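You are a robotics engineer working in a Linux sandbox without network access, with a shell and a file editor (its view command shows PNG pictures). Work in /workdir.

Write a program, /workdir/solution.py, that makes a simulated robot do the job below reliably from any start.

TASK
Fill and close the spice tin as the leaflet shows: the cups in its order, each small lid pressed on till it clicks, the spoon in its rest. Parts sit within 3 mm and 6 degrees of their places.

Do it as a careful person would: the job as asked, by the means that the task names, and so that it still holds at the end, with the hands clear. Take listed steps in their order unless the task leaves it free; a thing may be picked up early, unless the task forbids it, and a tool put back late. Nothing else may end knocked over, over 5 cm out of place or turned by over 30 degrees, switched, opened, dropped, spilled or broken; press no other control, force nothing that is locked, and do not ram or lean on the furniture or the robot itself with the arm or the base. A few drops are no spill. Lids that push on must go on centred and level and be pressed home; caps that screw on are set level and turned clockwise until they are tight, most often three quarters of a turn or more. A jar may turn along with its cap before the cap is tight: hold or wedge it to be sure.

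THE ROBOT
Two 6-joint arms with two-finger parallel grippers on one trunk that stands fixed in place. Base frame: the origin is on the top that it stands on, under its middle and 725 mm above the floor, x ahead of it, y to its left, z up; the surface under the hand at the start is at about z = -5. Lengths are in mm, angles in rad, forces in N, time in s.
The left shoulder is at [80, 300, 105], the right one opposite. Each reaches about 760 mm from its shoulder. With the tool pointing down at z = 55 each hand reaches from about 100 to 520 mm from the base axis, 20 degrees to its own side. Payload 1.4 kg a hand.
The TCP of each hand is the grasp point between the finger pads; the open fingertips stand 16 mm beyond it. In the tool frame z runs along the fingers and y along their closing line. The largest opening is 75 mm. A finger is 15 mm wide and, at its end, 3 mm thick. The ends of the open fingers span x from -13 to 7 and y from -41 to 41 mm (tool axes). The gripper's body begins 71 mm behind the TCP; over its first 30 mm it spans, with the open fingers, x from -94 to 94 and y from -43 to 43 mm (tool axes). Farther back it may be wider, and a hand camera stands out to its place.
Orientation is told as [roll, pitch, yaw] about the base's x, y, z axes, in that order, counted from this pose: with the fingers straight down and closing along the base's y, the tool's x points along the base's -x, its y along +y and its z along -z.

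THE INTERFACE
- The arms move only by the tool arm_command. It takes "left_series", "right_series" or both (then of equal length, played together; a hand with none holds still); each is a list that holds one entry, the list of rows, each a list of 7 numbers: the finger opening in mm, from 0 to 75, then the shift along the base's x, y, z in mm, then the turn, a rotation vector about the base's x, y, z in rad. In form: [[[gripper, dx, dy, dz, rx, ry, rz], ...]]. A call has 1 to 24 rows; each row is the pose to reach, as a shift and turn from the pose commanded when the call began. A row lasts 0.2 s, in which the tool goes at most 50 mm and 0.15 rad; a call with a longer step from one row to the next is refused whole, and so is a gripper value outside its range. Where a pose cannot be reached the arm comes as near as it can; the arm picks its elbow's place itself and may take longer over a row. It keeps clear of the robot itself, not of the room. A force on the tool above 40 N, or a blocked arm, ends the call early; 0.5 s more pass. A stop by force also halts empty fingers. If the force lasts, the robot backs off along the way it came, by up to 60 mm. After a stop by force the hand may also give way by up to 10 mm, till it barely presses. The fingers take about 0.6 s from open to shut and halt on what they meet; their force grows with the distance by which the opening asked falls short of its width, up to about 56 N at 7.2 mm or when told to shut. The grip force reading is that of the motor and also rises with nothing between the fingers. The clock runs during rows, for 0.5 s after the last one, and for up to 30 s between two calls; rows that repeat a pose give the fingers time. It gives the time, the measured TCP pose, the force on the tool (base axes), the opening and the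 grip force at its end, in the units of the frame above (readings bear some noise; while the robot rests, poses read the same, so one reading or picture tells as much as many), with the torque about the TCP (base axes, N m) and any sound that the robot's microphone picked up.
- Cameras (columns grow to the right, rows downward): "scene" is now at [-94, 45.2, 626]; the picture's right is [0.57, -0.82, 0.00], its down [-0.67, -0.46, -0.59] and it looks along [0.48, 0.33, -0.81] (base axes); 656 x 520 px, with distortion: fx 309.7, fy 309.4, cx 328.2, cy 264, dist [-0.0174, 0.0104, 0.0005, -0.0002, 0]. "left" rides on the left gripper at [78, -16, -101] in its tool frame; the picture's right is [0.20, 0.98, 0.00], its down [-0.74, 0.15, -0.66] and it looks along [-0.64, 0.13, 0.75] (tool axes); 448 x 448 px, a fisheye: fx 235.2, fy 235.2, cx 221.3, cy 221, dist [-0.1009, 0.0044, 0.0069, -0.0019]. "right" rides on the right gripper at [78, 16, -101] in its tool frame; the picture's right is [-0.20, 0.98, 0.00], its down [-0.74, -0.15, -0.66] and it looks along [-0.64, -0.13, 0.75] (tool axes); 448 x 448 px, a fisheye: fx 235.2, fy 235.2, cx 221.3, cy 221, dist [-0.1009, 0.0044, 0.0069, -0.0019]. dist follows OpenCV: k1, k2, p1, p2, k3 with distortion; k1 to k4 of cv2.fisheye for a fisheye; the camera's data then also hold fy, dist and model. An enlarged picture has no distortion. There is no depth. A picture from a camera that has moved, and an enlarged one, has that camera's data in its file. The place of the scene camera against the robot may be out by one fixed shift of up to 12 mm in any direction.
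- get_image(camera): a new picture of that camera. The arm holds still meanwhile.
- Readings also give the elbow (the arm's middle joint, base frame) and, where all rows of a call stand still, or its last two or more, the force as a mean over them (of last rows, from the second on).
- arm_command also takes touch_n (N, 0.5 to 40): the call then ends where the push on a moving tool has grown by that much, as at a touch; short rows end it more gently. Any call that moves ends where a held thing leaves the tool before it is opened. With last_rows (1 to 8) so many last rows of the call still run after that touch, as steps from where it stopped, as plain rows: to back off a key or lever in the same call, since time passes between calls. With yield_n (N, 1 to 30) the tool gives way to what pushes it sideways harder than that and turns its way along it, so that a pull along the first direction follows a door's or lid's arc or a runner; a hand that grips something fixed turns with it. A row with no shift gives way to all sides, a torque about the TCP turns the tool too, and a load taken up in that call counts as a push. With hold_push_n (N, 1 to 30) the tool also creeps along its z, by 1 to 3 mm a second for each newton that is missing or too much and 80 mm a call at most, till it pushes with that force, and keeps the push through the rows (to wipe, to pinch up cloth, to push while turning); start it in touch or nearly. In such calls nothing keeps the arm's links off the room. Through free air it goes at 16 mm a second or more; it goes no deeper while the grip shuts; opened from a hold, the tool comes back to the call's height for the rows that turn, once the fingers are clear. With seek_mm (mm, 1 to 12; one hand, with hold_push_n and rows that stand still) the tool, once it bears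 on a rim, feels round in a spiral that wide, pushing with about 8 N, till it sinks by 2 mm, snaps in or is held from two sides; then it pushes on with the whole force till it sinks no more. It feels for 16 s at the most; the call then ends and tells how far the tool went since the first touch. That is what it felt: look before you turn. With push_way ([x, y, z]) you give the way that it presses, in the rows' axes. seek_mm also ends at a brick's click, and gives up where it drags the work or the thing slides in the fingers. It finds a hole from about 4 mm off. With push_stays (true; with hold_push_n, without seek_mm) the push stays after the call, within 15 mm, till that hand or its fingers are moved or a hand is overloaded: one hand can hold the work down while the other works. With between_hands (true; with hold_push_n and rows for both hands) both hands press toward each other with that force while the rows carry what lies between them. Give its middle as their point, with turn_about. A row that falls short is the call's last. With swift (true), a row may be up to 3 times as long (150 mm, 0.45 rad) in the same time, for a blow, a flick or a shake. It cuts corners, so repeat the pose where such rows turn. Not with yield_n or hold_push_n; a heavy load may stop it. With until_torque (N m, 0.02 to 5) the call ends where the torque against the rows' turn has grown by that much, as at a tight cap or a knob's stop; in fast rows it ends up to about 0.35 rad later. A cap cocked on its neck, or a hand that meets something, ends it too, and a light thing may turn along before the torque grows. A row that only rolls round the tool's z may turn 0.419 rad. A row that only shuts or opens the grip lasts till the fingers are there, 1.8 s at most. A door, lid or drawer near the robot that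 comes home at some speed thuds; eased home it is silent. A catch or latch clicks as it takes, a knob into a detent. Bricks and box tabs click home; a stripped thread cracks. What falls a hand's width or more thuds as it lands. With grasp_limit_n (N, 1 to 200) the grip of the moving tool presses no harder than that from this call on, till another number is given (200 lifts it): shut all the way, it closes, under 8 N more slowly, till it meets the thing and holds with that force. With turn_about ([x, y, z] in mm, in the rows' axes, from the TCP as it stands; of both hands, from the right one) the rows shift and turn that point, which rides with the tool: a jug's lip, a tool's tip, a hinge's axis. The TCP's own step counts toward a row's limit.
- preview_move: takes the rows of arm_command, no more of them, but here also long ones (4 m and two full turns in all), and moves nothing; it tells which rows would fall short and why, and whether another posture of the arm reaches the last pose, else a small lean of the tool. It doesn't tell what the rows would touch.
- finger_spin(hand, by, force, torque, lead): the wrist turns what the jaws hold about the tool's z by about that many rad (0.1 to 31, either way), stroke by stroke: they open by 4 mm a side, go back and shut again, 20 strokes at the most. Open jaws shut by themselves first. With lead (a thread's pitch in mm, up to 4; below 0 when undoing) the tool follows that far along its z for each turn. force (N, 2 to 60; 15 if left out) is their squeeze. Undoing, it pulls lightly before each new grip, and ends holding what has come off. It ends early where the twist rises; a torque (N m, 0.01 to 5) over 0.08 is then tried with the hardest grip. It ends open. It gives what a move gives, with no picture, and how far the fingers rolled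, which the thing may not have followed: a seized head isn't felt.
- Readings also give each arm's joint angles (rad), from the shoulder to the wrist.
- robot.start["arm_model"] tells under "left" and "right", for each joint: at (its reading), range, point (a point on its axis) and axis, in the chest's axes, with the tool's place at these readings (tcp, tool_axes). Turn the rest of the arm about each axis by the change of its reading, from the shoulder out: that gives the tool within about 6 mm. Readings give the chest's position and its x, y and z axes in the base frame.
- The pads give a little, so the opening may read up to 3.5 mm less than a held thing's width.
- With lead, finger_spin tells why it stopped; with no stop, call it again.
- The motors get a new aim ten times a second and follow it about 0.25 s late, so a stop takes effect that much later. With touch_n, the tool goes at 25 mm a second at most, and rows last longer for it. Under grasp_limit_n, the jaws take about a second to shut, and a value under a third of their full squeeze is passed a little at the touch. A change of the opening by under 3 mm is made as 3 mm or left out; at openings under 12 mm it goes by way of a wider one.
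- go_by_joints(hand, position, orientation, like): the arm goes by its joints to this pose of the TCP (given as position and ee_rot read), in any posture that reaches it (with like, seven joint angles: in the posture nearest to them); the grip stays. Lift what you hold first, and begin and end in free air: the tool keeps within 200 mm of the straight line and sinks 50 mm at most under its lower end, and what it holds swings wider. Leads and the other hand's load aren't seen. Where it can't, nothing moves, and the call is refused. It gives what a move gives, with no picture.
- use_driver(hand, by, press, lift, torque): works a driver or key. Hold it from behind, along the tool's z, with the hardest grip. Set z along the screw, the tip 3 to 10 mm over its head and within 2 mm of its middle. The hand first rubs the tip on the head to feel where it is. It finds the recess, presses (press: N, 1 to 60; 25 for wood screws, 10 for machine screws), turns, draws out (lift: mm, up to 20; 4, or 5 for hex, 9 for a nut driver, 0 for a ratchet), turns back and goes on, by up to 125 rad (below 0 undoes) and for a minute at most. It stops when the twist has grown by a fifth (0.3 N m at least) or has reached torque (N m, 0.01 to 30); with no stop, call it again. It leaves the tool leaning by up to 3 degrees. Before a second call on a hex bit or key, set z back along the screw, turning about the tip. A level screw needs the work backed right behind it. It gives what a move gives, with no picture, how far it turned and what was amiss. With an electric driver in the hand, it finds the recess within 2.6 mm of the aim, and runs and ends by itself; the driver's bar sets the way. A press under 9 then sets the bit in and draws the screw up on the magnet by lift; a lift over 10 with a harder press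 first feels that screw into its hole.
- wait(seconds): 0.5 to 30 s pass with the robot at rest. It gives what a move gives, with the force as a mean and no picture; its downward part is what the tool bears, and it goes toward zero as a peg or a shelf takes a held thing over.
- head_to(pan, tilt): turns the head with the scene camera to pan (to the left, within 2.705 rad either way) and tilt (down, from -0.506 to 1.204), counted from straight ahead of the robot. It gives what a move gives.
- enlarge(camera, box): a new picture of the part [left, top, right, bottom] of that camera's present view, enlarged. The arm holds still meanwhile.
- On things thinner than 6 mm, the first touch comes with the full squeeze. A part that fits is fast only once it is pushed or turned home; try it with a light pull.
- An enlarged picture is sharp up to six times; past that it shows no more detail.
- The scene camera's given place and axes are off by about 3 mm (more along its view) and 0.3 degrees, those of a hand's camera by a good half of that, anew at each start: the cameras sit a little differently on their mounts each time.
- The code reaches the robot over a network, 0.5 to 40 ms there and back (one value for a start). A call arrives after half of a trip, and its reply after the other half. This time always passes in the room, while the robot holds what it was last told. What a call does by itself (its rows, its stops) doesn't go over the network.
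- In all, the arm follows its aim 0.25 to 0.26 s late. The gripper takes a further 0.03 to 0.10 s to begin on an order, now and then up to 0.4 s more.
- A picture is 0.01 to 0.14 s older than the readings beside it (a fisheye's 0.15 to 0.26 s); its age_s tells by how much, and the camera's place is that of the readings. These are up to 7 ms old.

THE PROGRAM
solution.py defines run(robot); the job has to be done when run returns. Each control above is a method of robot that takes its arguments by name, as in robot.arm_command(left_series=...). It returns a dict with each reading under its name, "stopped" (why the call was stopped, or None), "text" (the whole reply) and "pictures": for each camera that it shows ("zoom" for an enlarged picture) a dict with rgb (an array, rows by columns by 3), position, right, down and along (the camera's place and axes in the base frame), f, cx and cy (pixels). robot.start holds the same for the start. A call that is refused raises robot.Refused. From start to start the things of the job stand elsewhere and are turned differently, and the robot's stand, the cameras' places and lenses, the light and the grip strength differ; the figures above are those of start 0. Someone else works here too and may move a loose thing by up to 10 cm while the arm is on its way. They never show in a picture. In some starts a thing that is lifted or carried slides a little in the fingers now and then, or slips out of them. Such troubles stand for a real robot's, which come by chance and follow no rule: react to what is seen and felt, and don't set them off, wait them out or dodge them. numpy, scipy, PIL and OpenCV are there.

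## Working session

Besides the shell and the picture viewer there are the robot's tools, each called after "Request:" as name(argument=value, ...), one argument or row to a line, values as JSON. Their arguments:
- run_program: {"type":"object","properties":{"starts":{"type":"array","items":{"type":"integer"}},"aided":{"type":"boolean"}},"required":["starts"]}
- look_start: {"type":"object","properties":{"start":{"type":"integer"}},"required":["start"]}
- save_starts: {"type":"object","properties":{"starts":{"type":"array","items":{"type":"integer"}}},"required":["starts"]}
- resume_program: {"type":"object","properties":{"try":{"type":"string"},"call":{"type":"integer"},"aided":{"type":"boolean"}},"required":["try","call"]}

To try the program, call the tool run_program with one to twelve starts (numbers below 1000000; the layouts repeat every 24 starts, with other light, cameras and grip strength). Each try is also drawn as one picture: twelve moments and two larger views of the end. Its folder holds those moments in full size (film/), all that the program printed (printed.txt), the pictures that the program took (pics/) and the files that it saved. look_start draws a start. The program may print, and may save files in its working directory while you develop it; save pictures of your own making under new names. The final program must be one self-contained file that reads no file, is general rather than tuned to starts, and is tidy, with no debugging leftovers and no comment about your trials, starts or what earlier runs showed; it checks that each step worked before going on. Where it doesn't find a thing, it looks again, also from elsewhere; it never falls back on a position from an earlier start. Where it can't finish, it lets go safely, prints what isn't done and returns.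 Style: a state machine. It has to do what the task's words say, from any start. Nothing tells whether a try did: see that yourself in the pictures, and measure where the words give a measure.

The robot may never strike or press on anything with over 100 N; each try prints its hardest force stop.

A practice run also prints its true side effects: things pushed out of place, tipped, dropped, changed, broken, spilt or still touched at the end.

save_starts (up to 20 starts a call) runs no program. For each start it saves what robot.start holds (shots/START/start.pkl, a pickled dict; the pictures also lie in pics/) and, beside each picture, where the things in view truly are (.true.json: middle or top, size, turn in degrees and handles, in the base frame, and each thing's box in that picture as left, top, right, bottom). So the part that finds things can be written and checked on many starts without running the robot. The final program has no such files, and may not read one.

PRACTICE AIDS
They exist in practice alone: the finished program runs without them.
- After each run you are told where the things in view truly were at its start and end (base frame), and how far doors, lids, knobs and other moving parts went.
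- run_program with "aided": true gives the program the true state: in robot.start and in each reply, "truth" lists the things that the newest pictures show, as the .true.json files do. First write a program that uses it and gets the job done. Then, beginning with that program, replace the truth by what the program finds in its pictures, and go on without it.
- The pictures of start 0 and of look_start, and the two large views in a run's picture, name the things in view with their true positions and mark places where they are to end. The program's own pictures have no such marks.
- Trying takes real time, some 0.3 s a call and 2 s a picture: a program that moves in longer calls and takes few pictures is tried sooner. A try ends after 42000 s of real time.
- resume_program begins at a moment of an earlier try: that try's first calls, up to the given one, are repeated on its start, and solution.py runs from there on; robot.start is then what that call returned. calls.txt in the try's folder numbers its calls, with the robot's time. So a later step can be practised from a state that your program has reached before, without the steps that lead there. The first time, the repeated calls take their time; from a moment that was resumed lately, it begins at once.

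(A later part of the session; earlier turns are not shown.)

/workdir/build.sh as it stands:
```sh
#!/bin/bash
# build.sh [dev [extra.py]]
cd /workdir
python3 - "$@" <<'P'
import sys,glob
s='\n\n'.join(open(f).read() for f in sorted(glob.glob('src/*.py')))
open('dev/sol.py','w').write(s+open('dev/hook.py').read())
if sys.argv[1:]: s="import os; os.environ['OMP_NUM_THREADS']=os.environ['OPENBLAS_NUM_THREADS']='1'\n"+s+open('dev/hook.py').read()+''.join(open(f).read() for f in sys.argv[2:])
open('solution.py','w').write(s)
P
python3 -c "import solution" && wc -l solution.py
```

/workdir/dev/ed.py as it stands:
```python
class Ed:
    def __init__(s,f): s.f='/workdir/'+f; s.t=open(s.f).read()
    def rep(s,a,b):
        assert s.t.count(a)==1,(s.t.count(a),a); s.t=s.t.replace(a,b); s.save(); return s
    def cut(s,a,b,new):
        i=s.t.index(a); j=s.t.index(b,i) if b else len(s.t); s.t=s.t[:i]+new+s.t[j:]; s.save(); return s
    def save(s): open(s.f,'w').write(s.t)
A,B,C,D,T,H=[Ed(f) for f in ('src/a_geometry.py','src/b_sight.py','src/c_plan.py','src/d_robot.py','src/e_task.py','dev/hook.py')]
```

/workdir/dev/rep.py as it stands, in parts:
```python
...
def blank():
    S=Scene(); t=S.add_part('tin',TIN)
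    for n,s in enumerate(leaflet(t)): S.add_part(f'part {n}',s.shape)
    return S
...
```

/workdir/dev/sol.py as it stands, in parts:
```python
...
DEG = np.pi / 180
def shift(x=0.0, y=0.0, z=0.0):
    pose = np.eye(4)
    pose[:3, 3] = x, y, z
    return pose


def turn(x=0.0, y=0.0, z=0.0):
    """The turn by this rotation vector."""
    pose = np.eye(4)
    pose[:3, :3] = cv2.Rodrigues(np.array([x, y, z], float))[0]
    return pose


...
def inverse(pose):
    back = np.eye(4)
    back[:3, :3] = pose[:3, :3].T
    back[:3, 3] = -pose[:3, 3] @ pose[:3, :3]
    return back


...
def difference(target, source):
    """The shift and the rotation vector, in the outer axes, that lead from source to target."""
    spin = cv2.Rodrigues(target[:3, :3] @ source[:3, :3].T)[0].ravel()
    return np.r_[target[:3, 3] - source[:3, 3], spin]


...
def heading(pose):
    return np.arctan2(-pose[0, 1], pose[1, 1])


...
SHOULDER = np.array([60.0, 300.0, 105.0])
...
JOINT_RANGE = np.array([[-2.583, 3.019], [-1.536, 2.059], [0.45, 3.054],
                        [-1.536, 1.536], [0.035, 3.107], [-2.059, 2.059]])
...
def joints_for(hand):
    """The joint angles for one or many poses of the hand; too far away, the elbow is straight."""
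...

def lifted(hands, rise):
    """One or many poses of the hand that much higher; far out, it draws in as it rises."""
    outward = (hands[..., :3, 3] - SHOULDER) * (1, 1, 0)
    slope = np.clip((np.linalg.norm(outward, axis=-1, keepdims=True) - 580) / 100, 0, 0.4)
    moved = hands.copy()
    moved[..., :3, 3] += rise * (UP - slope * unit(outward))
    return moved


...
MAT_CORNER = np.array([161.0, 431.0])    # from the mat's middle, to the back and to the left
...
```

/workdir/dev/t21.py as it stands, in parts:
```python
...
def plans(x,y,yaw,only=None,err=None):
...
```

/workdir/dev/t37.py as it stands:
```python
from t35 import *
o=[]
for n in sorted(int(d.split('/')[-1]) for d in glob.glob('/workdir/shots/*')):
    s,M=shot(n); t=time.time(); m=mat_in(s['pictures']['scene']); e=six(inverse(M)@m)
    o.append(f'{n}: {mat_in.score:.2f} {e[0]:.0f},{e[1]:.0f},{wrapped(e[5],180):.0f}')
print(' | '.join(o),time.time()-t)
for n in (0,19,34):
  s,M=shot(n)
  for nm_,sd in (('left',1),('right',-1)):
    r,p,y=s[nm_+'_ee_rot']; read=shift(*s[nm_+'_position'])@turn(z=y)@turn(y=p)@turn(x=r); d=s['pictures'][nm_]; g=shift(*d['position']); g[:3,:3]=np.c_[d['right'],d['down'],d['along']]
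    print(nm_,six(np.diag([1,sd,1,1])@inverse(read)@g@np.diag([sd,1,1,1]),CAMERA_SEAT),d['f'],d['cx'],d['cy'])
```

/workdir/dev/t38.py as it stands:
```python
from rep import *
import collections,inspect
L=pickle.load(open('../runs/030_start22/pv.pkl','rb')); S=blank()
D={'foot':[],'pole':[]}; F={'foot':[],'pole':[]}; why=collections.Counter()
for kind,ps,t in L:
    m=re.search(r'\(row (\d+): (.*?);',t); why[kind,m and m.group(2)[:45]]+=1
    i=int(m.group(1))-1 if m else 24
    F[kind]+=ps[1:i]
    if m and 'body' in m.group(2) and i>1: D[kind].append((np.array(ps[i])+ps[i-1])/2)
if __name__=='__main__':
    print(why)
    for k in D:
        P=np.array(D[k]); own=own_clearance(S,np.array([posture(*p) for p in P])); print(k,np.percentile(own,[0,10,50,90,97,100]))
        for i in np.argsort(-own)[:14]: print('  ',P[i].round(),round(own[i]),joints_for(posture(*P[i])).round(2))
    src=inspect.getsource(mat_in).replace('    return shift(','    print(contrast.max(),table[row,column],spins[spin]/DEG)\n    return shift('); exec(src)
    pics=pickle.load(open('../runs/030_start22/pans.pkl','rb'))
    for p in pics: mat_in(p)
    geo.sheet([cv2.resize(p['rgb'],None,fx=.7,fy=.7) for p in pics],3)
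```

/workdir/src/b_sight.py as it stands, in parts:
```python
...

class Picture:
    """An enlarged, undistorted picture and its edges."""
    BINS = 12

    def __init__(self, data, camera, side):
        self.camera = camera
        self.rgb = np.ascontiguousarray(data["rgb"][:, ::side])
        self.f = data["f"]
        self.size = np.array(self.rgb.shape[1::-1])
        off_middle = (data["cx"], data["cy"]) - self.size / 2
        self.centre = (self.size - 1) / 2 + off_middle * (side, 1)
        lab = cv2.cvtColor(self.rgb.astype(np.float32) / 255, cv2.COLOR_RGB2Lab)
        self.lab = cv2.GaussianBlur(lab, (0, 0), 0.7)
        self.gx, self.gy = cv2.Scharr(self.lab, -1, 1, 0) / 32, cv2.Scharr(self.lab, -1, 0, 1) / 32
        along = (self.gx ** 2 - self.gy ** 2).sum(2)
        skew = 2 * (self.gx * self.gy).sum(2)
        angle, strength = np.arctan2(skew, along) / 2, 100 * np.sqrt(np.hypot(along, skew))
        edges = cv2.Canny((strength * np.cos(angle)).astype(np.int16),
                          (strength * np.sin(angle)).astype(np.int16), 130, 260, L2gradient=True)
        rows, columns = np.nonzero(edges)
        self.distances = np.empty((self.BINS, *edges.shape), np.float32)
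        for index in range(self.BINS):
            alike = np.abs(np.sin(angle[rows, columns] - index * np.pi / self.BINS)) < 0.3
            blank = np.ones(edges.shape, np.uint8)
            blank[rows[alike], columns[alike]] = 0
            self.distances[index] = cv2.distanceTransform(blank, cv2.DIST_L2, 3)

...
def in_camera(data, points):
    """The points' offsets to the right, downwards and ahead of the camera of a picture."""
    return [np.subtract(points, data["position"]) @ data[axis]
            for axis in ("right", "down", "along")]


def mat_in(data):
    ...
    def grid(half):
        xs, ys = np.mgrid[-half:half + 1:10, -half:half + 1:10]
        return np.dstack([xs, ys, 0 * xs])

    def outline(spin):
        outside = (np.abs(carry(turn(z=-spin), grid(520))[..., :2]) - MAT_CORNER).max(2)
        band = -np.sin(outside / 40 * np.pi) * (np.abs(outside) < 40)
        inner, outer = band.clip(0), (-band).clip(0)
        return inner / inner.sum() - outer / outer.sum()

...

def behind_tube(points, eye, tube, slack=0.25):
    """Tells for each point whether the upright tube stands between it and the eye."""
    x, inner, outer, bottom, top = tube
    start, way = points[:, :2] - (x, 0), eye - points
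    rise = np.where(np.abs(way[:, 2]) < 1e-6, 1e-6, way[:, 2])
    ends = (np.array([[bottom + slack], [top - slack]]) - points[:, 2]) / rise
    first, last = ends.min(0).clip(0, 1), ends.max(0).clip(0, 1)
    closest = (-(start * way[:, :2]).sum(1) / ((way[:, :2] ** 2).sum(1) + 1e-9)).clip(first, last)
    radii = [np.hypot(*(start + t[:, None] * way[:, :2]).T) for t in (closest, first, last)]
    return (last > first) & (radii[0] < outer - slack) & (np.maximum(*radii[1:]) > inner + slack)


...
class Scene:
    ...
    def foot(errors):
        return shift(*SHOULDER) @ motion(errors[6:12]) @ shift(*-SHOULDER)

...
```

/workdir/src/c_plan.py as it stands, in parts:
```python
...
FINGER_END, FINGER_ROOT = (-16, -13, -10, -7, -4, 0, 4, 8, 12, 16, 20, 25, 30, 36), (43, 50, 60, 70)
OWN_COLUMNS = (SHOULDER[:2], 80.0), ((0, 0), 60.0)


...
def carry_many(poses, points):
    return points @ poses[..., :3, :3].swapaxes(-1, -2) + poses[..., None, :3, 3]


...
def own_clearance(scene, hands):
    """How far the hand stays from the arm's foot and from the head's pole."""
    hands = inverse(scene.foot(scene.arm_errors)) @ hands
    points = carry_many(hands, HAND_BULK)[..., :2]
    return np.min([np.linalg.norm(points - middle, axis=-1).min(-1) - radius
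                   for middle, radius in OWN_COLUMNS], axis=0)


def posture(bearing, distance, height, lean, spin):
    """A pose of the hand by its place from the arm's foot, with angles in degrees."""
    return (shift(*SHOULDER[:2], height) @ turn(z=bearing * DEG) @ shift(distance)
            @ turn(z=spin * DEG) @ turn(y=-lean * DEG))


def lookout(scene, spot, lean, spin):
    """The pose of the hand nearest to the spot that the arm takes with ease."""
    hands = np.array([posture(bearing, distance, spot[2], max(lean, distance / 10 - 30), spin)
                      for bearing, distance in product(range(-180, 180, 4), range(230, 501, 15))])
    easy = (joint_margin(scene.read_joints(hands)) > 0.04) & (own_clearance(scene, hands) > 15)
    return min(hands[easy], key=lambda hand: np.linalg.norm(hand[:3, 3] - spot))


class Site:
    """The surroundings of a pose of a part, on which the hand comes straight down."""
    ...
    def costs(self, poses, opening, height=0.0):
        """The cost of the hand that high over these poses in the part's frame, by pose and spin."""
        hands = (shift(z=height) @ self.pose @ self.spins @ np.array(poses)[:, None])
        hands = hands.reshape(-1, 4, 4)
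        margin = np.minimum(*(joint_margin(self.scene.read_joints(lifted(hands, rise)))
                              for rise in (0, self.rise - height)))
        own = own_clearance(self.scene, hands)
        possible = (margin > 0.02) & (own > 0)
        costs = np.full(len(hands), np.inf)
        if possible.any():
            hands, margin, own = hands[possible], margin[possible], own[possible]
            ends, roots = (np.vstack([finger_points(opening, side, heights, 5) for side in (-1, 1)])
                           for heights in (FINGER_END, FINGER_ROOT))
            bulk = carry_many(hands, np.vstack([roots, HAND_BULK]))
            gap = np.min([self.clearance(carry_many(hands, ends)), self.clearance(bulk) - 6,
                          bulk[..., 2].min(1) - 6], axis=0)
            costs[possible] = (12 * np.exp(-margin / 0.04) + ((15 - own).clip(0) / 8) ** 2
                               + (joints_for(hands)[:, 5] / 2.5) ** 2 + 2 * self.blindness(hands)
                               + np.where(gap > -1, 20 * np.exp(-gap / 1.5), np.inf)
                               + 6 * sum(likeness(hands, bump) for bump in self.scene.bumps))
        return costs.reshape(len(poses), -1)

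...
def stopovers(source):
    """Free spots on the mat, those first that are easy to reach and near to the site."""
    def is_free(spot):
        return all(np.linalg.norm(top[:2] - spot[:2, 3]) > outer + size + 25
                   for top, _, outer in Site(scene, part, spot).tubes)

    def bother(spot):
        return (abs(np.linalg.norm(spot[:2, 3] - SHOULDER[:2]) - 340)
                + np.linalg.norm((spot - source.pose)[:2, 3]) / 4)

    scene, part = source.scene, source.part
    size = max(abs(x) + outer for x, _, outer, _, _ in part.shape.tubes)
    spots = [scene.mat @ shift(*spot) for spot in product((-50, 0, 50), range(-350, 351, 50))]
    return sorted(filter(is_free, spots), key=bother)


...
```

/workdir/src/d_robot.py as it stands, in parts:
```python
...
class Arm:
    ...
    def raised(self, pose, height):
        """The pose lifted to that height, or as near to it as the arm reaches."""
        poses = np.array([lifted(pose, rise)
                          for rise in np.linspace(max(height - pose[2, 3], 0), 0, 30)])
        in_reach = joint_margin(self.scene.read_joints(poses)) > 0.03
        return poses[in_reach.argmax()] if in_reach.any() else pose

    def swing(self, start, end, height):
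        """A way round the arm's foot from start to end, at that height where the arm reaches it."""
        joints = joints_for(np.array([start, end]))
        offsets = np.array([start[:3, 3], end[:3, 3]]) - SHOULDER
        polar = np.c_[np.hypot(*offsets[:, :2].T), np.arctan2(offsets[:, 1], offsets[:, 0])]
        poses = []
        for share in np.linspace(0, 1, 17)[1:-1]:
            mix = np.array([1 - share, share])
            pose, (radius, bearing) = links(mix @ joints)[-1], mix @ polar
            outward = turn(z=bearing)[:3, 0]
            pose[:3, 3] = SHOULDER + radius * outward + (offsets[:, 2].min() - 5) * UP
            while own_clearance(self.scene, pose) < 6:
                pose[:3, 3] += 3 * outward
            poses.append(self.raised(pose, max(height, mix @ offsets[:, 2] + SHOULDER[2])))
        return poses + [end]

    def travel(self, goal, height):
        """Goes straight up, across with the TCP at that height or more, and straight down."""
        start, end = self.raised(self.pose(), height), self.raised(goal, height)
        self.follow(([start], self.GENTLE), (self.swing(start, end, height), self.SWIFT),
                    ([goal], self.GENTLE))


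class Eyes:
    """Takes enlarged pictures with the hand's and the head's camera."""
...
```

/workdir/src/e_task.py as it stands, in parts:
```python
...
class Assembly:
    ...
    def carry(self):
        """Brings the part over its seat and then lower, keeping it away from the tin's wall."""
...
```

View /workdir/pics/a.png

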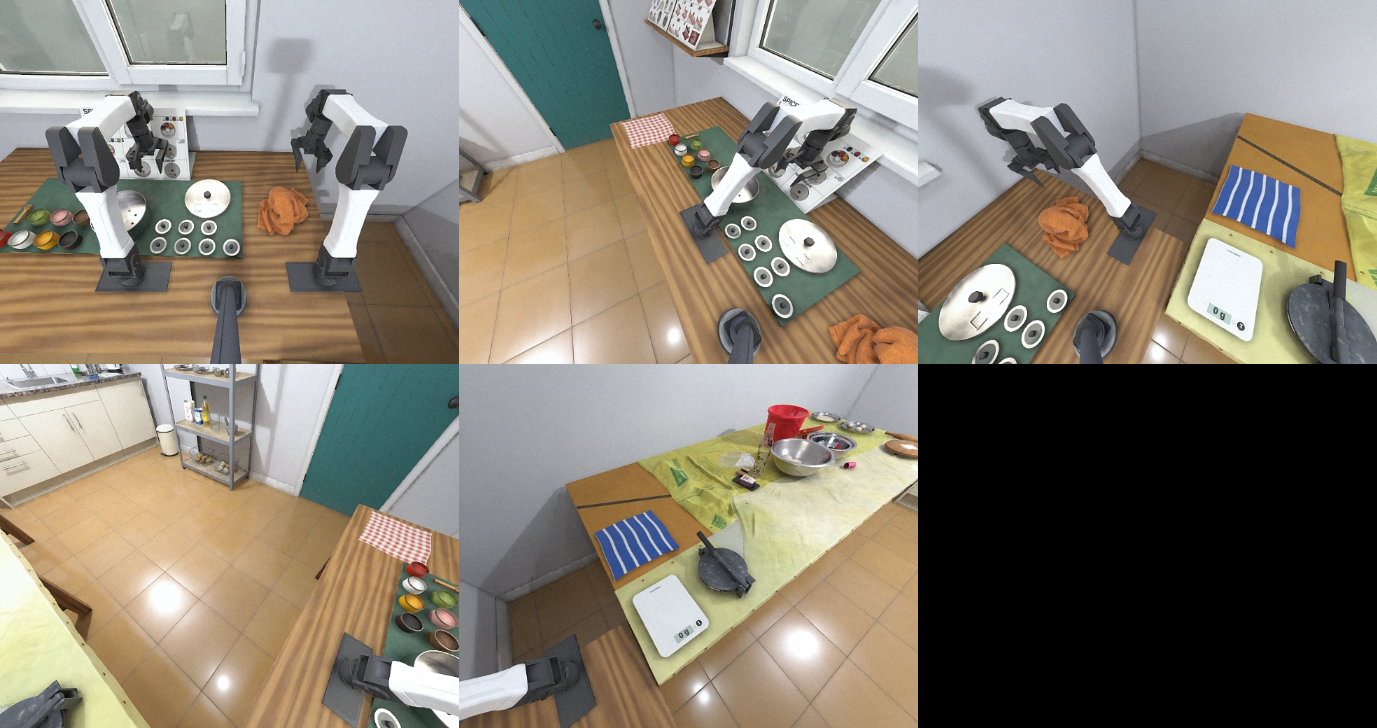

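```bash
cd /workdir/dev; cat > t39.py <<'E'
from t38 import *
from scipy.optimize import least_squares
Hb=np.array([posture(*p) for k in D for p in D[k]]); Pb=np.array([p for k in D for p in D[k]])
Pf=[p for k in F for p in F[k][::(9 if k=='foot' else 3)]]; Hf=np.array([posture(*p) for p in Pf])
def clr(x,H):
    sp=x[10:].reshape(-1,4); pts=carry_many(H,sp[:,:3])
    caps=[((60,300,0),(60,300,x[0]),50),((60,300-x[1],x[2]),(60,300+x[1],x[2]),x[3]),((x[4],0,0),(x[5],0,600),x[6]),((x[7],0,-20),(x[7],0,x[8]),x[9])]
    out=[]
    for a,b,r in caps:
        a=np.array(a,float);w=np.array(b)-a; t=((pts-a)@w/(w@w)).clip(0,1); out.append((np.linalg.norm(pts-a-t[...,None]*w,axis=-1)-sp[:,3]-r).min(1))
    return np.min(out,0)
R=np.random.default_rng(int(sys.argv[1])); best=None
for it in range(6):
    x0=np.r_[130,70,10,45, 0,-160,25, 0,20,55, -78,-15,101,15, 20,25,60,25, 20,-25,60,25, 44,25,100,35, 44,-25,100,35, 44,0,180,35, 0,0,0,20][:10+4*int(sys.argv[1])].astype(float)
    s=least_squares(lambda x:np.r_[clr(x,Hb),clr(x,Hf).clip(None,0),(x-x0)*.08],x0+R.normal(size=len(x0))*10*(it>0),loss='soft_l1',f_scale=4,max_nfev=50)
    if best is None or s.cost<best.cost: best=s
x=best.x; c=clr(x,Hb); print(best.cost,x[:10].round(),x[10:].reshape(-1,4).round(),np.percentile(c,[0,3,10,50,90,97,100]),np.sort(clr(x,Hf))[:5])
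for i in np.argsort(-c)[:5]: print(Pb[i].round(),c[i].round())
E
(python3 t39.py 5 > /tmp/a.txt & python3 t39.py 7 > /tmp/b.txt; wait); cat /tmp/a.txt /tmp/b.txt
```

```text
9566.833363492136 [ 100.   71.    4.   43.   40. -220.   10.   -4.   55.   32.] [[-91. -17.  89.  24.]
 [  6.  42.  38.  35.]
 [ 11. -23.  36.  52.]
 [ 74.  48.  58.  35.]
 [ 70. -39.  66.  43.]] [-19.3 -10.5  -6.7   0.3   7.8  14.   45.7] [-12.5 -12.4 -12.3 -11.4  -9.8]
[-123.  210.  100.   28.  -82.] 46.0
[ 52. 119.  70. -23.  26.] 38.0
[-123.  225.  130.   38.  -81.] 28.0
[-80. 142.  60.  -0.  59.] 27.0
[-94. 169. 110.  -4. -39.] 26.0
8343.147975303082 [ 103.   76.   32.   29.   35. -227.   15.   -1.   30.   41.] [[-91. -18.  94.  24.]
 [  4.  45.  40.  32.]
 [  3. -54.  51.  25.]
 [ 73.  46.  61.  36.]
 [ 67. -38.  61.  42.]
 [ 35.  -5. 181.  48.]
 [  5. -23.   8.  39.]] [-23.1  -9.5  -6.2   0.3   7.1  13.5  38. ] [-18.4 -16.9 -14.7 -14.1  -9.8]
[-123.  210.  100.   28.  -82.] 38.0
[ 52. 119.  70. -23.  26.] 31.0
[-84. 216.  60.  37.  82.] 27.0
[-94. 169. 110.  -4. -39.] 25.0
[-80. 142.  60.  -0.  59.] 24.0
```

```bash
cd /workdir/dev; cat > e42.py <<'E'
from ed import *
C.rep('''OWN_COLUMNS = (SHOULDER[:2], 80.0), ((0, 0), 60.0)
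''','''
# The room that the robot keeps free: balls round the hand (x, y, z, radius) must stay off rods
# round the arm's foot and the head's pole (one end, other end, radius).
HAND_BALLS = np.array([(-91, -18, 94, 24), (4, 45, 40, 32), (10, -25, 36, 50), (73, 46, 60, 36),
                       (68, -38, 62, 42), (35, 0, 180, 50)])
OWN_RODS = (((60, 300, 0), (60, 300, 103), 50), ((60, 224, 25), (60, 376, 25), 32),
            ((0, 0, 0), (0, 0, 30), 41), ((35, 0, 0), (-227, 0, 600), 15))
POLE_BEARING = -105 * DEG
''')
C.cut('''    hands = inverse(scene.foot(scene.arm_errors)) @ hands''','def posture','''    middles = carry_many(inverse(scene.foot(scene.arm_errors)) @ hands, HAND_BALLS[:, :3])
    gaps = []
    for start, end, radius in OWN_RODS:
        span, offsets = np.subtract(end, start), middles - start
        along = np.clip(offsets @ span / (span @ span), 0, 1)
        gaps.append(np.linalg.norm(offsets - along[..., None] * span, axis=-1) - radius)
    return np.min(gaps - HAND_BALLS[:, 3], axis=(0, -1))


''')
B.cut('''    def outline(spin):''','''def behind_tube''','''    def bands(spin):
        """The weights of a band inside the mat's edge and of one outside it."""
        outside = (np.abs(carry(turn(z=-spin), grid(520))[..., :2]) - MAT_CORNER).max(2)
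        wave = np.sin(outside.clip(-40, 40) / 40 * np.pi)
        return [band / band.sum() for band in (wave.clip(None, 0), wave.clip(0, None))]

    table = grid(1300)
    x, y, depth = in_camera(data, table)
    pixels = (data["cx"], data["cy"]) + data["f"] * np.dstack([x, y]) / depth.clip(1)[..., None]
    _, red, yellow = cv2.split(cv2.cvtColor(data["rgb"].astype(np.float32) / 255, cv2.COLOR_RGB2Lab))
    dull_green = np.clip(np.minimum(-red, 30 - np.hypot(red, yellow)) / 7, 0, 1)
    green, other = (cv2.remap(share, pixels.astype(np.float32), None, cv2.INTER_LINEAR)
                    for share in (dull_green, 1 - dull_green))
    spins = np.arange(0, 180, 2) * DEG
    contrast = np.array([cv2.filter2D(green, -1, inner) + cv2.filter2D(other, -1, outer) - 1
                         for inner, outer in map(bands, spins)])
    contrast *= np.linalg.norm(table, axis=2) < 900
    spin, row, column = np.unravel_index(contrast.argmax(), contrast.shape)
    return shift(*table[row, column]) @ turn(z=spins[spin]) if contrast.max() > 0.25 else None


''')
E
python3 e42.py; cd ..; ./build.sh dev; cd dev; python3 t38.py | grep -v '^   '; sed -i 's/^o=\[\]/o=[]; import inspect; exec(inspect.getsource(mat_in).replace("    return shift(","    mat_in.score=contrast.max()\\n    return shift("))/' t37.py; python3 t37.py | head -1; cat > t40.py <<'E'
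from rep import *
S=blank()
for z in (100,130):
  for lean in (0,10,20,32,44):
    o=[]
    for spin in range(-100,101,25):
        c=own_clearance(S,np.array([[posture(b,r,z,lean,spin) for r in range(100,260,5)] for b in range(-140,-69,5)])); i=c.max(1).argmin(); o.append(f'{spin}:{c[i].max():.0f}@{100+5*c[i].argmax()}')
    print(z,lean,*o)
E
python3 t40.py
```

```text
1879 solution.py
Counter({('foot', "the arm would meet the robot's body"): 548, ('pole', "the arm would meet the robot's body"): 322, ('pole', None): 178, ('foot', 'joint 4 at its end (1 is at the shoulder)'): 44, ('foot', None): 7, ('foot', 'joint 6 at its end (1 is at the shoulder)'): 1})
foot [-18.1  -6.5  -0.2   8.4  13.9  34.3]
pole [-17.8  -8.1  -0.1   7.6  14.7  37.5]
0.4526621 [290 390   0] 0.0
0.5529878 [280 400   0] 0.0
0.10698247 [ 270 -380    0] 0.0
0.12602699 [-260  860    0] 6.0
0.36747193 [-590 -290    0] 88.0
0: 0.53 32,-13,1 | 1: 0.62 27,-13,0 | 2: 0.57 27,-1,-1 | 3: 0.49 44,-6,2 | 4: 0.52 27,4,0 | 5: 0.51 30,1,1 | 6: 0.47 20,-4,2 | 7: 0.47 27,-6,2 | 8: 0.65 26,-7,0 | 9: 0.61 36,-5,0 | 11: 0.54 24,-18,1 | 15: 0.63 26,1,0 | 19: 0.71 35,5,-1 | 23: 0.52 19,-6,1 | 24: 0.51 32,-3,1 | 27: 0.48 24,-9,0 | 29: 0.51 31,-9,1 | 30: 0.51 29,-3,2 | 34: 0.65 45,8,0 | 39: 0.67 26,1,0 | 43: 0.69 29,-3,-1 | 47: 0.52 30,-15,1 | 48: 0.56 32,7,1 | 51: 0.49 36,-17,2 | 53: 0.56 31,-9,1 | 54: 0.46 28,7,2 | 58: 0.69 45,8,0 | 63: 0.42 13,-8,0 | 67: 0.69 35,5,-1 | 71: 0.53 39,5,1 | 72: 0.56 32,-13,1 | 75: 0.51 24,-9,2 | 77: 0.53 31,-9,1 | 78: 0.54 29,-3,0 | 87: 0.64 46,-9,0 | 91: 0.69 35,5,-1 | 96: 0.55 22,-14,1 | 99: 0.51 44,-6,0 | 101: 0.51 20,0,1 | 102: 0.51 28,7,2 | 105: 0.49 20,-12,0 | 111: 0.42 33,2,0 | 115: 0.53 29,-3,-1 | 120: 0.54 32,-3,1 | 123: 0.50 36,-17,0 | 125: 0.60 30,1,1 | 126: 0.52 18,6,0 0.6641731262207031
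100 0 -100:45@170 -75:37@155 -50:34@145 -25:32@145 0:36@150 25:46@130 50:38@145 75:38@155 100:48@170
100 10 -100:49@170 -75:39@160 -50:39@150 -25:24@165 0:25@170 25:40@150 50:40@150 75:40@160 100:48@170
100 20 -100:48@170 -75:41@165 -50:40@160 -25:18@180 0:19@195 25:34@170 50:43@160 75:42@165 100:43@165
100 32 -100:47@170 -75:44@170 -50:42@170 -25:16@200 0:18@215 25:34@185 50:46@170 75:44@170 100:39@155
100 44 -100:47@165 -75:45@175 -50:41@185 -25:21@215 0:22@230 25:38@200 50:47@180 75:47@175 100:36@155
130 0 -100:52@165 -75:44@150 -50:44@140 -25:46@135 0:54@130 25:54@130 50:47@140 75:46@150 100:55@165
130 10 -100:54@165 -75:47@155 -50:45@145 -25:43@150 0:43@160 25:55@140 50:48@145 75:48@155 100:56@165
130 20 -100:55@165 -75:50@160 -50:49@155 -25:32@170 0:33@185 25:49@160 50:52@155 75:50@160 100:51@160
130 32 -100:55@165 -75:52@165 -50:51@165 -25:26@195 0:27@210 25:43@180 50:54@165 75:51@170 100:46@150
130 44 -100:53@165 -75:54@170 -50:49@180 -25:25@215 0:27@230 25:42@200 50:56@175 75:52@170 100:44@150
```

```bash
cd /workdir/dev; cat > e43.py <<'E'
from ed import *
B.rep('30 - np.hypot(red, yellow)','24 - np.hypot(red, yellow)')
B.rep('''    _, red, yellow = cv2.split(cv2.cvtColor(data["rgb"].astype(np.float32) / 255, cv2.COLOR_RGB2Lab))
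''','''    _, red, yellow = cv2.split(lab_colours(data["rgb"]))
''')
B.rep('''        lab = cv2.cvtColor(self.rgb.astype(np.float32) / 255, cv2.COLOR_RGB2Lab)
        self.lab = cv2.GaussianBlur(lab, (0, 0), 0.7)
''','''        self.lab = cv2.GaussianBlur(lab_colours(self.rgb), (0, 0), 0.7)
''')
B.rep('''class Picture:''','''def lab_colours(rgb):
    return cv2.cvtColor(rgb.astype(np.float32) / 255, cv2.COLOR_RGB2Lab)


class Picture:''')
A.rep('''def lifted(''','''def polar(hand):
    """The hand's distance and bearing from the arm's foot, and its heading. The angles count on
    past half a turn where the joints do."""
    x, y, _ = hand[:3, 3] - SHOULDER
    q = joints_for(hand)
    angles = np.unwrap([(-q[0], q[5] - q[0]), (np.arctan2(y, x), heading(hand))], axis=0)[1]
    return np.r_[np.hypot(x, y), angles]


def lifted(''')
D.cut('    def swing(','    def travel(','''    def swing(self, start, end, height):
        """A way round the arm's foot from start to end, at that height where the arm reaches it.
        What the hand holds stays level."""
        first, last = polar(start), polar(end)
        tilting = difference(turn(z=first[2] - last[2]) @ end, start)[3:]
        past_pole = min(first[1], last[1]) < POLE_BEARING < max(first[1], last[1])
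        poses = []
        for share in np.linspace(0, 1, 17 + int(8 * abs(last - first)[1]))[1:-1]:
            distance, bearing, facing = first + share * (last - first)
            if past_pole:
                distance = min(distance, 175 + 400 * max(abs(bearing - POLE_BEARING) - 0.6, 0))
            pose = turn(z=facing - first[2]) @ turn(*share * tilting) @ start
            pose[:3, 3] = *SHOULDER[:2], min(start[2, 3], end[2, 3]) - 5
            pose = self.kept_clear(pose, turn(z=bearing)[:3, 0], distance)
            poses.append(self.raised(pose, max(height, (start + share * (end - start))[2, 3])))
        return poses + [end]

    def kept_clear(self, pose, way, distance):
        """The pose shifted that way by about that distance, clear of the robot itself."""
        extras = np.arange(-48, 100, 3)
        poses = np.array([shift(*way * (distance + extra)) @ pose for extra in extras])
        return poses[np.argmin(abs(extras) + (25 - own_clearance(self.scene, poses)).clip(0) ** 2)]

''')
C.rep('((15 - own).clip(0) / 8) ** 2','((30 - own).clip(0) / 8) ** 2')
C.rep('own_clearance(scene, hands) > 15','own_clearance(scene, hands) > 35')
C.cut('''    def is_free(spot):''','''    def bother''','''    def is_free(spot):
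        return all(np.linalg.norm(top[:2] - spot[:2, 3]) > outer + size + 25
                   for top, _, outer in Site(scene, part, spot).tubes)

''')
C.cut('''    def bother''','''    scene, part = source.scene''','''    def bother(spot):
        x, y, _ = spot[:3, 3] - SHOULDER
        behind = max(abs(np.arctan2(y, x) + JOINT_RANGE[0].mean()) - 2.5, 0)
        return (abs(np.hypot(x, y) - 340) + 1000 * behind
                + np.linalg.norm((spot - source.pose)[:2, 3]) / 4)

''')
E
python3 e43.py; cd ..; ./build.sh dev; cd dev;  python3 t38.py | tail -5; python3 t37.py | head -1 | tr '|' '\n' | sort -k2 | head -3;  (python3 -c "
from t21 import *
plans(255,390,-2);plans(255,440,-2,only=(7,8,9)); plans(255,150,0,only=(0,1,2,3))" > /tmp/a.txt &  python3 -c "
from t21 import *
plans(-216,551,184,only=range(9,16)); plans(435,-285,37,only=(2,15)); plans(262,275,-8,only=range(9,14))" > /tmp/b.txt; wait); cat /tmp/a.txt /tmp/b.txt
```

```text
1900 solution.py
0.4521984 [290 390   0] 0.0
0.5520967 [280 400   0] 0.0
0.10698247 [ 270 -380    0] 0.0
0.12616456 [-260  860    0] 6.0
0.15035176 [-850 -270    0] 90.0
 63: 0.41 13,-8,0 
 105: 0.42 20,-12,0 
 111: 0.42 33,2,0 
255 390 -2 0 1.3 lean 8 [ 1. 15.]  cost 0.0 yaw 23 slide 0 gap 29.2 own 38 margin 0.39 src 0.29 0s
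255 390 -2 1 2.1 lean 28 [-3. 16.]  cost 0.3 yaw 88 slide 0 gap 8.2 own 102 margin 0.51 src 0.79 4s
255 390 -2 2 4.5 lean 32 [ 1. 24.]  cost 1.7 yaw 13 slide 4 gap 3.7 own 66 margin 0.78 src 0.82 8s
255 390 -2 3 4.7 lean 32 [ 1. 24.]  cost 1.9 yaw -47 slide 4 gap 3.7 own 109 margin 0.43 src 0.96 12s
255 390 -2 4 5.3 lean 0 [ 1. 24.]  cost 2.5 yaw 68 slide 7 gap 4.5 own 80 margin 0.23 src 0.19 12s
255 390 -2 5 10.1 lean 0 [ 1. 24.]  cost 7.5 yaw 48 slide 13 gap 3.0 own 34 margin 0.20 src 0.31 10s
255 390 -2 6 8.6 lean 8 [-5. 25.]  cost 5.2 yaw -32 slide 10 gap 4.8 own 64 margin 0.23 src 0.16 9s
255 390 -2 7 0.1 lean 8 [-1. 10.]  cost 0.0 yaw 23 slide 0 gap 13.7 own 41 margin 0.41 src 0.44 0s
255 390 -2 8 5.7 lean 8 [-2. 10.]  cost 0.2 yaw -17 slide 0 gap 10.9 own 131 margin 0.23 src 0.26 0s
255 390 -2 9 0.1 lean 12 [-1. 10.]  cost 0.0 yaw 28 slide 0 gap 10.1 own 93 margin 0.50 src 0.58 0s
255 390 -2 10 0.1 lean 8 [-1. 10.]  cost 0.1 yaw 58 slide 0 gap 13.5 own 137 margin 0.39 src 0.46 0s
255 390 -2 11 0.0 lean 8 [-1. 10.]  cost 0.0 yaw 18 slide 0 gap 11.6 own 32 margin 0.39 src 0.55 0s
255 390 -2 12 0.1 lean 8 [-1. 10.]  cost 0.1 yaw 63 slide 0 gap 11.0 own 44 margin 0.30 src 0.55 0s
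255 390 -2 13 0.0 lean 8 [-1. 10.]  cost 0.0 yaw 53 slide 0 gap 13.6 own 30 margin 0.38 src 0.52 0s
255 390 -2 14 0.1 lean 15 [-1. 16.]  cost 0.0 yaw -2 slide 0 gap 72.8 own 47 margin 0.45 src 0.56 0s
   stopover 4.1 lean 35 skew 10 [295.  588.7   0.    0.    0.  138. ]
255 390 -2 15 3.4 lean 5 [31.  2.] skew 0 cost 3.0 yaw 88 slide 0 gap 2.9 own 57 margin 0.21 src 0.37 11s
255 440 -2 7 0.2 lean 4 [-1. 10.]  cost 0.0 yaw 38 slide 0 gap 12.8 own 75 margin 0.36 src 0.40 0s
   stopover 17.8 lean 8 skew 0 [332.7 287.2   0.    0.    0.   -2. ]
255 440 -2 8 0.1 lean 8 [-1. 10.]  cost 0.1 yaw -2 slide 0 gap 13.5 own 126 margin 0.38 src 0.55 1s
255 440 -2 9 0.1 lean 12 [-1. 10.]  cost 0.0 yaw 28 slide 0 gap 10.1 own 114 margin 0.49 src 0.53 0s
255 150 0 0 1.3 lean 4 [ 1. 14.]  cost 0.0 yaw -40 slide 0 gap 26.6 own 76 margin 0.35 src 0.45 1s
255 150 0 1 11.5 lean 0 [ 3. 19.]  cost 0.7 yaw -85 slide 0 gap 8.5 own 98 margin 0.26 src 0.25 7s
255 150 0 2 4.6 lean 32 [ 1. 24.]  cost 1.8 yaw 15 slide 4 gap 3.7 own 108 margin 0.63 src 0.73 10s
255 150 0 3 9.9 lean 20 [ 2. 26.]  cost 3.1 yaw -35 slide 7 gap 3.5 own 112 margin 0.59 src 0.38 9s
-216 551 184 9 8.7 lean 28 [-0. 12.]  cost 0.6 yaw -151 slide 0 gap 12.5 own 250 margin 0.14 src 0.36 1s
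-216 551 184 10 0.8 lean 20 [-1. 11.]  cost 0.3 yaw 174 slide 0 gap 11.6 own 249 margin 0.17 src 0.16 0s
   stopover 47.1 lean 40 skew 0 [-209.5  701.8    0.     0.     0.  -176. ]
-216 551 184 11 0.2 lean 12 [-1. 10.]  cost 0.1 yaw 114 slide 0 gap 8.4 own 224 margin 0.28 src 0.22 1s
   stopover 30.5 lean 36 skew 0 [-209.5  701.8    0.     0.     0.  -176. ]
-216 551 184 12 0.1 lean 12 [-1. 10.]  cost 0.0 yaw 124 slide 0 gap 13.4 own 166 margin 0.34 src 0.22 1s
   stopover 160.0 lean 52 skew 0 [-209.5  701.8    0.     0.     0.  -176. ]
-216 551 184 13 0.3 lean 12 [-1. 10.]  cost 0.2 yaw 89 slide 0 gap 10.2 own 162 margin 0.24 src 0.22 1s
   stopover 28.1 lean 50 skew 0 [-216.5  801.6    0.     0.     0.   164. ]
-216 551 184 14 0.7 lean 30 [-1. 17.]  cost 0.1 yaw 144 slide 0 gap 72.7 own 160 margin 0.20 src 0.20 2s
-216 551 184 15 5.0 lean 5 [-33.   2.] skew 0 cost 2.9 yaw 94 slide 0 gap 2.9 own 186 margin 0.23 src 0.38 0s
435 -285 37 2 4.6 lean 32 [ 1. 24.]  cost 1.8 yaw -52 slide 4 gap 3.7 own 229 margin 0.65 src 0.79 8s
435 -285 37 15 5.1 lean 5 [-33.   2.] skew 0 cost 3.0 yaw 53 slide 0 gap 2.9 own 217 margin 0.23 src 0.41 0s
262 275 -8 9 0.1 lean 12 [-1. 10.]  cost 0.1 yaw 22 slide 0 gap 10.1 own 100 margin 0.48 src 0.62 0s
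262 275 -8 10 0.1 lean 12 [-1. 10.]  cost 0.1 yaw -38 slide 0 gap 10.1 own 78 margin 0.47 src 0.61 0s
262 275 -8 11 0.0 lean 8 [-1. 10.]  cost 0.0 yaw -8 slide 0 gap 13.5 own 54 margin 0.40 src 0.47 0s
262 275 -8 12 0.3 lean 0 [-2. 10.]  cost 0.1 yaw 7 slide 0 gap 12.6 own 33 margin 0.26 src 0.35 0s
262 275 -8 13 0.1 lean 8 [-1. 10.]  cost 0.1 yaw 37 slide 0 gap 12.2 own 37 margin 0.31 src 0.37 0s
```

```bash
cd /workdir
./build.sh dev
```

```text
1900 solution.py
```

Request:
run_program(
  starts=[19,22,34,15],
  aided=true,
)

```text
start 19: the program ran to its end; ended at 762 s after 583 calls; force stops 4, the hardest at 58 N; side effects: none; picture: runs/031_start19/film.png
truly, at the start (base frame, mm): round spice tin middle [435.0, -285.0, 33.0], turned -53.0 degrees; salt cup middle [169.0, -82.0, 18.0], turned -53.0 degrees; turmeric cup middle [219.0, -150.0, 18.0], turned -53.0 degrees; chilli cup middle [119.0, -15.0, 18.0], turned -53.0 degrees; mustard cup middle [269.0, -217.0, 18.0], turned -53.0 degrees; fennel cup middle [238.0, -31.0, 18.0], turned -53.0 degrees; cumin cup middle [338.0, -166.0, 18.0], turned -53.0 degrees; rock salt cup middle [288.0, -98.0, 18.0], turned -53.0 degrees; big tin lid middle [699.0, -462.0, 18.0], turned -53.0 degrees; spice spoon middle [201.0, 47.0, 7.0], turned 37.0 degrees; small cup lid middle [446.0, -463.0, 12.0], turned -53.0 degrees; small cup lid middle [502.0, -421.0, 12.0], turned -53.0 degrees; small cup lid middle [496.0, -530.0, 12.0], turned -53.0 degrees; small cup lid middle [552.0, -489.0, 12.0], turned -53.0 degrees; small cup lid middle [546.0, -598.0, 12.0], turned -53.0 degrees; small cup lid middle [602.0, -556.0, 12.0], turned -53.0 degrees
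truly, at the end (base frame, mm): round spice tin middle [444.0, -268.0, 33.0], turned -54.0 degrees; salt cup middle [445.0, -265.0, 36.0], turned -83.0 degrees; turmeric cup middle [506.0, -262.0, 22.0], turned -78.0 degrees; chilli cup middle [469.0, -211.0, 22.0], turned -139.0 degrees; mustard cup middle [408.0, -217.0, 22.0], turned -119.0 degrees; fennel cup middle [382.0, -276.0, 22.0], turned -101.0 degrees; cumin cup middle [420.0, -324.0, 22.0], turned -73.0 degrees; rock salt cup middle [480.0, -316.0, 22.0], turned -157.0 degrees; big tin lid middle [699.0, -462.0, 18.0], turned -53.0 degrees; spice spoon middle [201.0, 47.0, 7.0], turned 37.0 degrees; small cup lid middle [408.0, -217.0, 45.0], turned -8.0 degrees; small cup lid middle [437.0, -279.0, 52.0], turned -23.0 degrees; small cup lid middle [506.0, -262.0, 45.0], turned -17.0 degrees; small cup lid middle [469.0, -211.0, 45.0], turned -28.0 degrees; small cup lid middle [420.0, -324.0, 45.0], turned -38.0 degrees; small cup lid middle [480.0, -316.0, 45.0], turned 7.0 degrees
undone ['lid of the fennel cup'] ['CHOOSE>SUR@170', 'CHOOSE>SUR@475', 'APPROACH>CHO@487', 'ALIGN>REC@501', 'PUT_BACK>REC@503', 'PUT_BACK>REC@524', 'PUT_BACK>REC@545', 'CARRY>REC@564', 'SEEK>SUR@570', 'APPROACH>CHO@582'] cpu 150

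start 22: the program ran to its end; ended at 681 s after 551 calls; force stops 0; side effects: none; picture: runs/031_start22/film.png
truly, at the start (base frame, mm): round spice tin middle [255.0, 390.0, 37.0], turned -92.0 degrees; salt cup middle [170.0, 714.0, 22.0], turned -92.0 degrees; turmeric cup middle [168.0, 630.0, 22.0], turned -92.0 degrees; chilli cup middle [172.0, 798.0, 22.0], turned -92.0 degrees; mustard cup middle [166.0, 546.0, 22.0], turned -92.0 degrees; fennel cup middle [256.0, 711.0, 22.0], turned -92.0 degrees; cumin cup middle [252.0, 543.0, 22.0], turned -92.0 degrees; rock salt cup middle [254.0, 627.0, 22.0], turned -92.0 degrees; big tin lid middle [353.0, 87.0, 22.0], turned -92.0 degrees; spice spoon middle [275.0, 795.0, 11.0], turned -2.0 degrees; small cup lid middle [154.0, 243.0, 16.0], turned -92.0 degrees; small cup lid middle [223.0, 241.0, 16.0], turned -92.0 degrees; small cup lid middle [151.0, 159.0, 16.0], turned -92.0 degrees; small cup lid middle [221.0, 157.0, 16.0], turned -92.0 degrees; small cup lid middle [149.0, 75.0, 16.0], turned -92.0 degrees; small cup lid middle [219.0, 73.0, 16.0], turned -92.0 degrees
truly, at the end (base frame, mm): round spice tin middle [255.0, 390.0, 37.0], turned -92.0 degrees; cumin cup middle [203.0, 362.0, 26.0], turned -98.0 degrees; rock salt cup middle [252.0, 330.0, 26.0], turned -123.0 degrees; big tin lid middle [255.0, 391.0, 80.0], turned -91.0 degrees; spice spoon middle [203.0, 393.0, 79.0], turned -92.0 degrees; small cup lid middle [254.0, 390.0, 49.0], turned 6.0 degrees; small cup lid middle [307.0, 418.0, 49.0], turned -23.0 degrees; orange t-shirt middle [295.0, -207.0, 28.0], its own corners (two of the hem, then the upper outer ends) [[215.0, -209.0, -2.0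], [288.0, -202.0, -2.0], [341.0, -306.0, -3.0], [242.0, -128.0, -3.0]], the middle of its top edge [378.0, -231.0, 1.0], 21% lying open; green work board middle [290.0, 389.0, 1.0], turned -92.0 degrees; napkin middle [95.0, 983.0, -3.0], its own corners [[-35.0, 1123.0, -3.0], [-46.0, 863.0, -3.0], [217.0, 849.0, -3.0], [227.0, 1109.0, -2.0]], 100% lying open
undone [] ['APPROACH>SEE@36'] cpu 128

start 34: the program ran to its end; ended at 384 s after 230 calls; force stops 0; side effects: none; picture: runs/031_start34/film.png
truly, at the start (base frame, mm): round spice tin middle [-216.0, 551.0, 40.0], turned 94.0 degrees; salt cup middle [-98.0, 238.0, 25.0], turned 94.0 degrees; turmeric cup middle [-105.0, 322.0, 25.0], turned 94.0 degrees; chilli cup middle [-92.0, 155.0, 25.0], turned 94.0 degrees; mustard cup middle [-111.0, 406.0, 25.0], turned 94.0 degrees; fennel cup middle [-184.0, 232.0, 25.0], turned 94.0 degrees; cumin cup middle [-197.0, 399.0, 25.0], turned 94.0 degrees; rock salt cup middle [-191.0, 315.0, 25.0], turned 94.0 degrees; big tin lid middle [-346.0, 842.0, 24.0], turned 94.0 degrees; spice spoon middle [-195.0, 147.0, 13.0], turned -176.0 degrees; small cup lid middle [-131.0, 708.0, 18.0], turned 94.0 degrees; small cup lid middle [-201.0, 703.0, 18.0], turned 94.0 degrees; small cup lid middle [-138.0, 792.0, 18.0], turned 94.0 degrees; small cup lid middle [-207.0, 786.0, 18.0], turned 94.0 degrees; small cup lid middle [-144.0, 876.0, 18.0], turned 94.0 degrees; small cup lid middle [-214.0, 870.0, 18.0], turned 94.0 degrees
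truly, at the end (base frame, mm): round spice tin middle [-216.0, 551.0, 40.0], turned 94.0 degrees; salt cup middle [-217.0, 552.0, 29.0], turned -25.0 degrees; turmeric cup middle [-271.0, 577.0, 29.0], turned 123.0 degrees; chilli cup middle [-265.0, 518.0, 29.0], turned 58.0 degrees; mustard cup middle [-212.0, 492.0, 29.0], turned 120.0 degrees; fennel cup middle [-184.0, 232.0, 25.0], turned 94.0 degrees; cumin cup middle [-132.0, 401.0, 25.0], turned 96.0 degrees; rock salt cup middle [-221.0, 612.0, 29.0], turned 65.0 degrees; big tin lid middle [-346.0, 842.0, 24.0], turned 94.0 degrees; spice spoon middle [-195.0, 147.0, 13.0], turned -176.0 degrees; small cup lid middle [-131.0, 708.0, 18.0], turned 94.0 degrees; small cup lid middle [-201.0, 703.0, 18.0], turned 94.0 degrees; small cup lid middle [-138.0, 792.0, 18.0], turned 94.0 degrees; small cup lid middle [-207.0, 786.0, 18.0], turned 94.0 degrees; small cup lid middle [-144.0, 876.0, 18.0], turned 94.0 degrees; small cup lid middle [-214.0, 870.0, 18.0], turned 94.0 degrees
undone ['cumin cup'] ['CHOOSE>SUR@190', 'APPROACH>SEE@202', 'APPROACH>REC@205', 'APPROACH>REC@210', 'APPROACH>REC@215', 'APPROACH>REC@220', 'APPROACH>REC@225'] cpu 113

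start 15: the program ran to its end; ended at 518 s after 342 calls; force stops 0; side effects: none; picture: runs/031_start15/film.png
truly, at the start (base frame, mm): round spice tin middle [-324.0, 691.0, 41.0], turned 90.0 degrees; salt cup middle [-229.0, 371.0, 26.0], turned 90.0 degrees; turmeric cup middle [-230.0, 455.0, 26.0], turned 90.0 degrees; chilli cup middle [-229.0, 287.0, 26.0], turned 90.0 degrees; mustard cup middle [-230.0, 539.0, 26.0], turned 90.0 degrees; fennel cup middle [-315.0, 370.0, 26.0], turned 90.0 degrees; cumin cup middle [-316.0, 538.0, 26.0], turned 90.0 degrees; rock salt cup middle [-316.0, 454.0, 26.0], turned 90.0 degrees; big tin lid middle [-434.0, 991.0, 25.0], turned 90.0 degrees; spice spoon middle [-332.0, 286.0, 14.0], turned -180.0 degrees; small cup lid middle [-229.0, 842.0, 19.0], turned 90.0 degrees; small cup lid middle [-299.0, 842.0, 19.0], turned 90.0 degrees; small cup lid middle [-229.0, 926.0, 19.0], turned 90.0 degrees; small cup lid middle [-299.0, 926.0, 19.0], turned 90.0 degrees; small cup lid middle [-230.0, 1010.0, 19.0], turned 90.0 degrees; small cup lid middle [-300.0, 1010.0, 19.0], turned 90.0 degrees
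truly, at the end (base frame, mm): round spice tin middle [-324.0, 692.0, 41.0], turned 90.0 degrees; salt cup middle [-325.0, 692.0, 30.0], turned 1.0 degrees; turmeric cup middle [-230.0, 455.0, 26.0], turned 90.0 degrees; chilli cup middle [-234.0, 281.0, 26.0], turned 91.0 degrees; mustard cup middle [-324.0, 632.0, 30.0], turned 5.0 degrees; fennel cup middle [-315.0, 371.0, 26.0], turned 90.0 degrees; cumin cup middle [-316.0, 539.0, 26.0], turned 90.0 degrees; rock salt cup middle [-316.0, 455.0, 26.0], turned 90.0 degrees; big tin lid middle [-434.0, 991.0, 25.0], turned 90.0 degrees; spice spoon middle [-332.0, 286.0, 14.0], turned -180.0 degrees; small cup lid middle [-229.0, 842.0, 19.0], turned 90.0 degrees; small cup lid middle [-299.0, 842.0, 19.0], turned 90.0 degrees; small cup lid middle [-229.0, 926.0, 19.0], turned 90.0 degrees; small cup lid middle [-299.0, 926.0, 19.0], turned 90.0 degrees; small cup lid middle [-230.0, 1010.0, 19.0], turned 90.0 degrees; small cup lid middle [-300.0, 1010.0, 19.0], turned 90.0 degrees
undone ['chilli cup'] ['CHOOSE>SUR@48', 'CHOOSE>SUR@107', 'ALIGN>REC@145', 'ALIGN>REC@182', 'ALIGN>REC@219', 'ALIGN>REC@256', 'SET_DOWN>REC@294', 'ALIGN>REC@331'] cpu 69
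```

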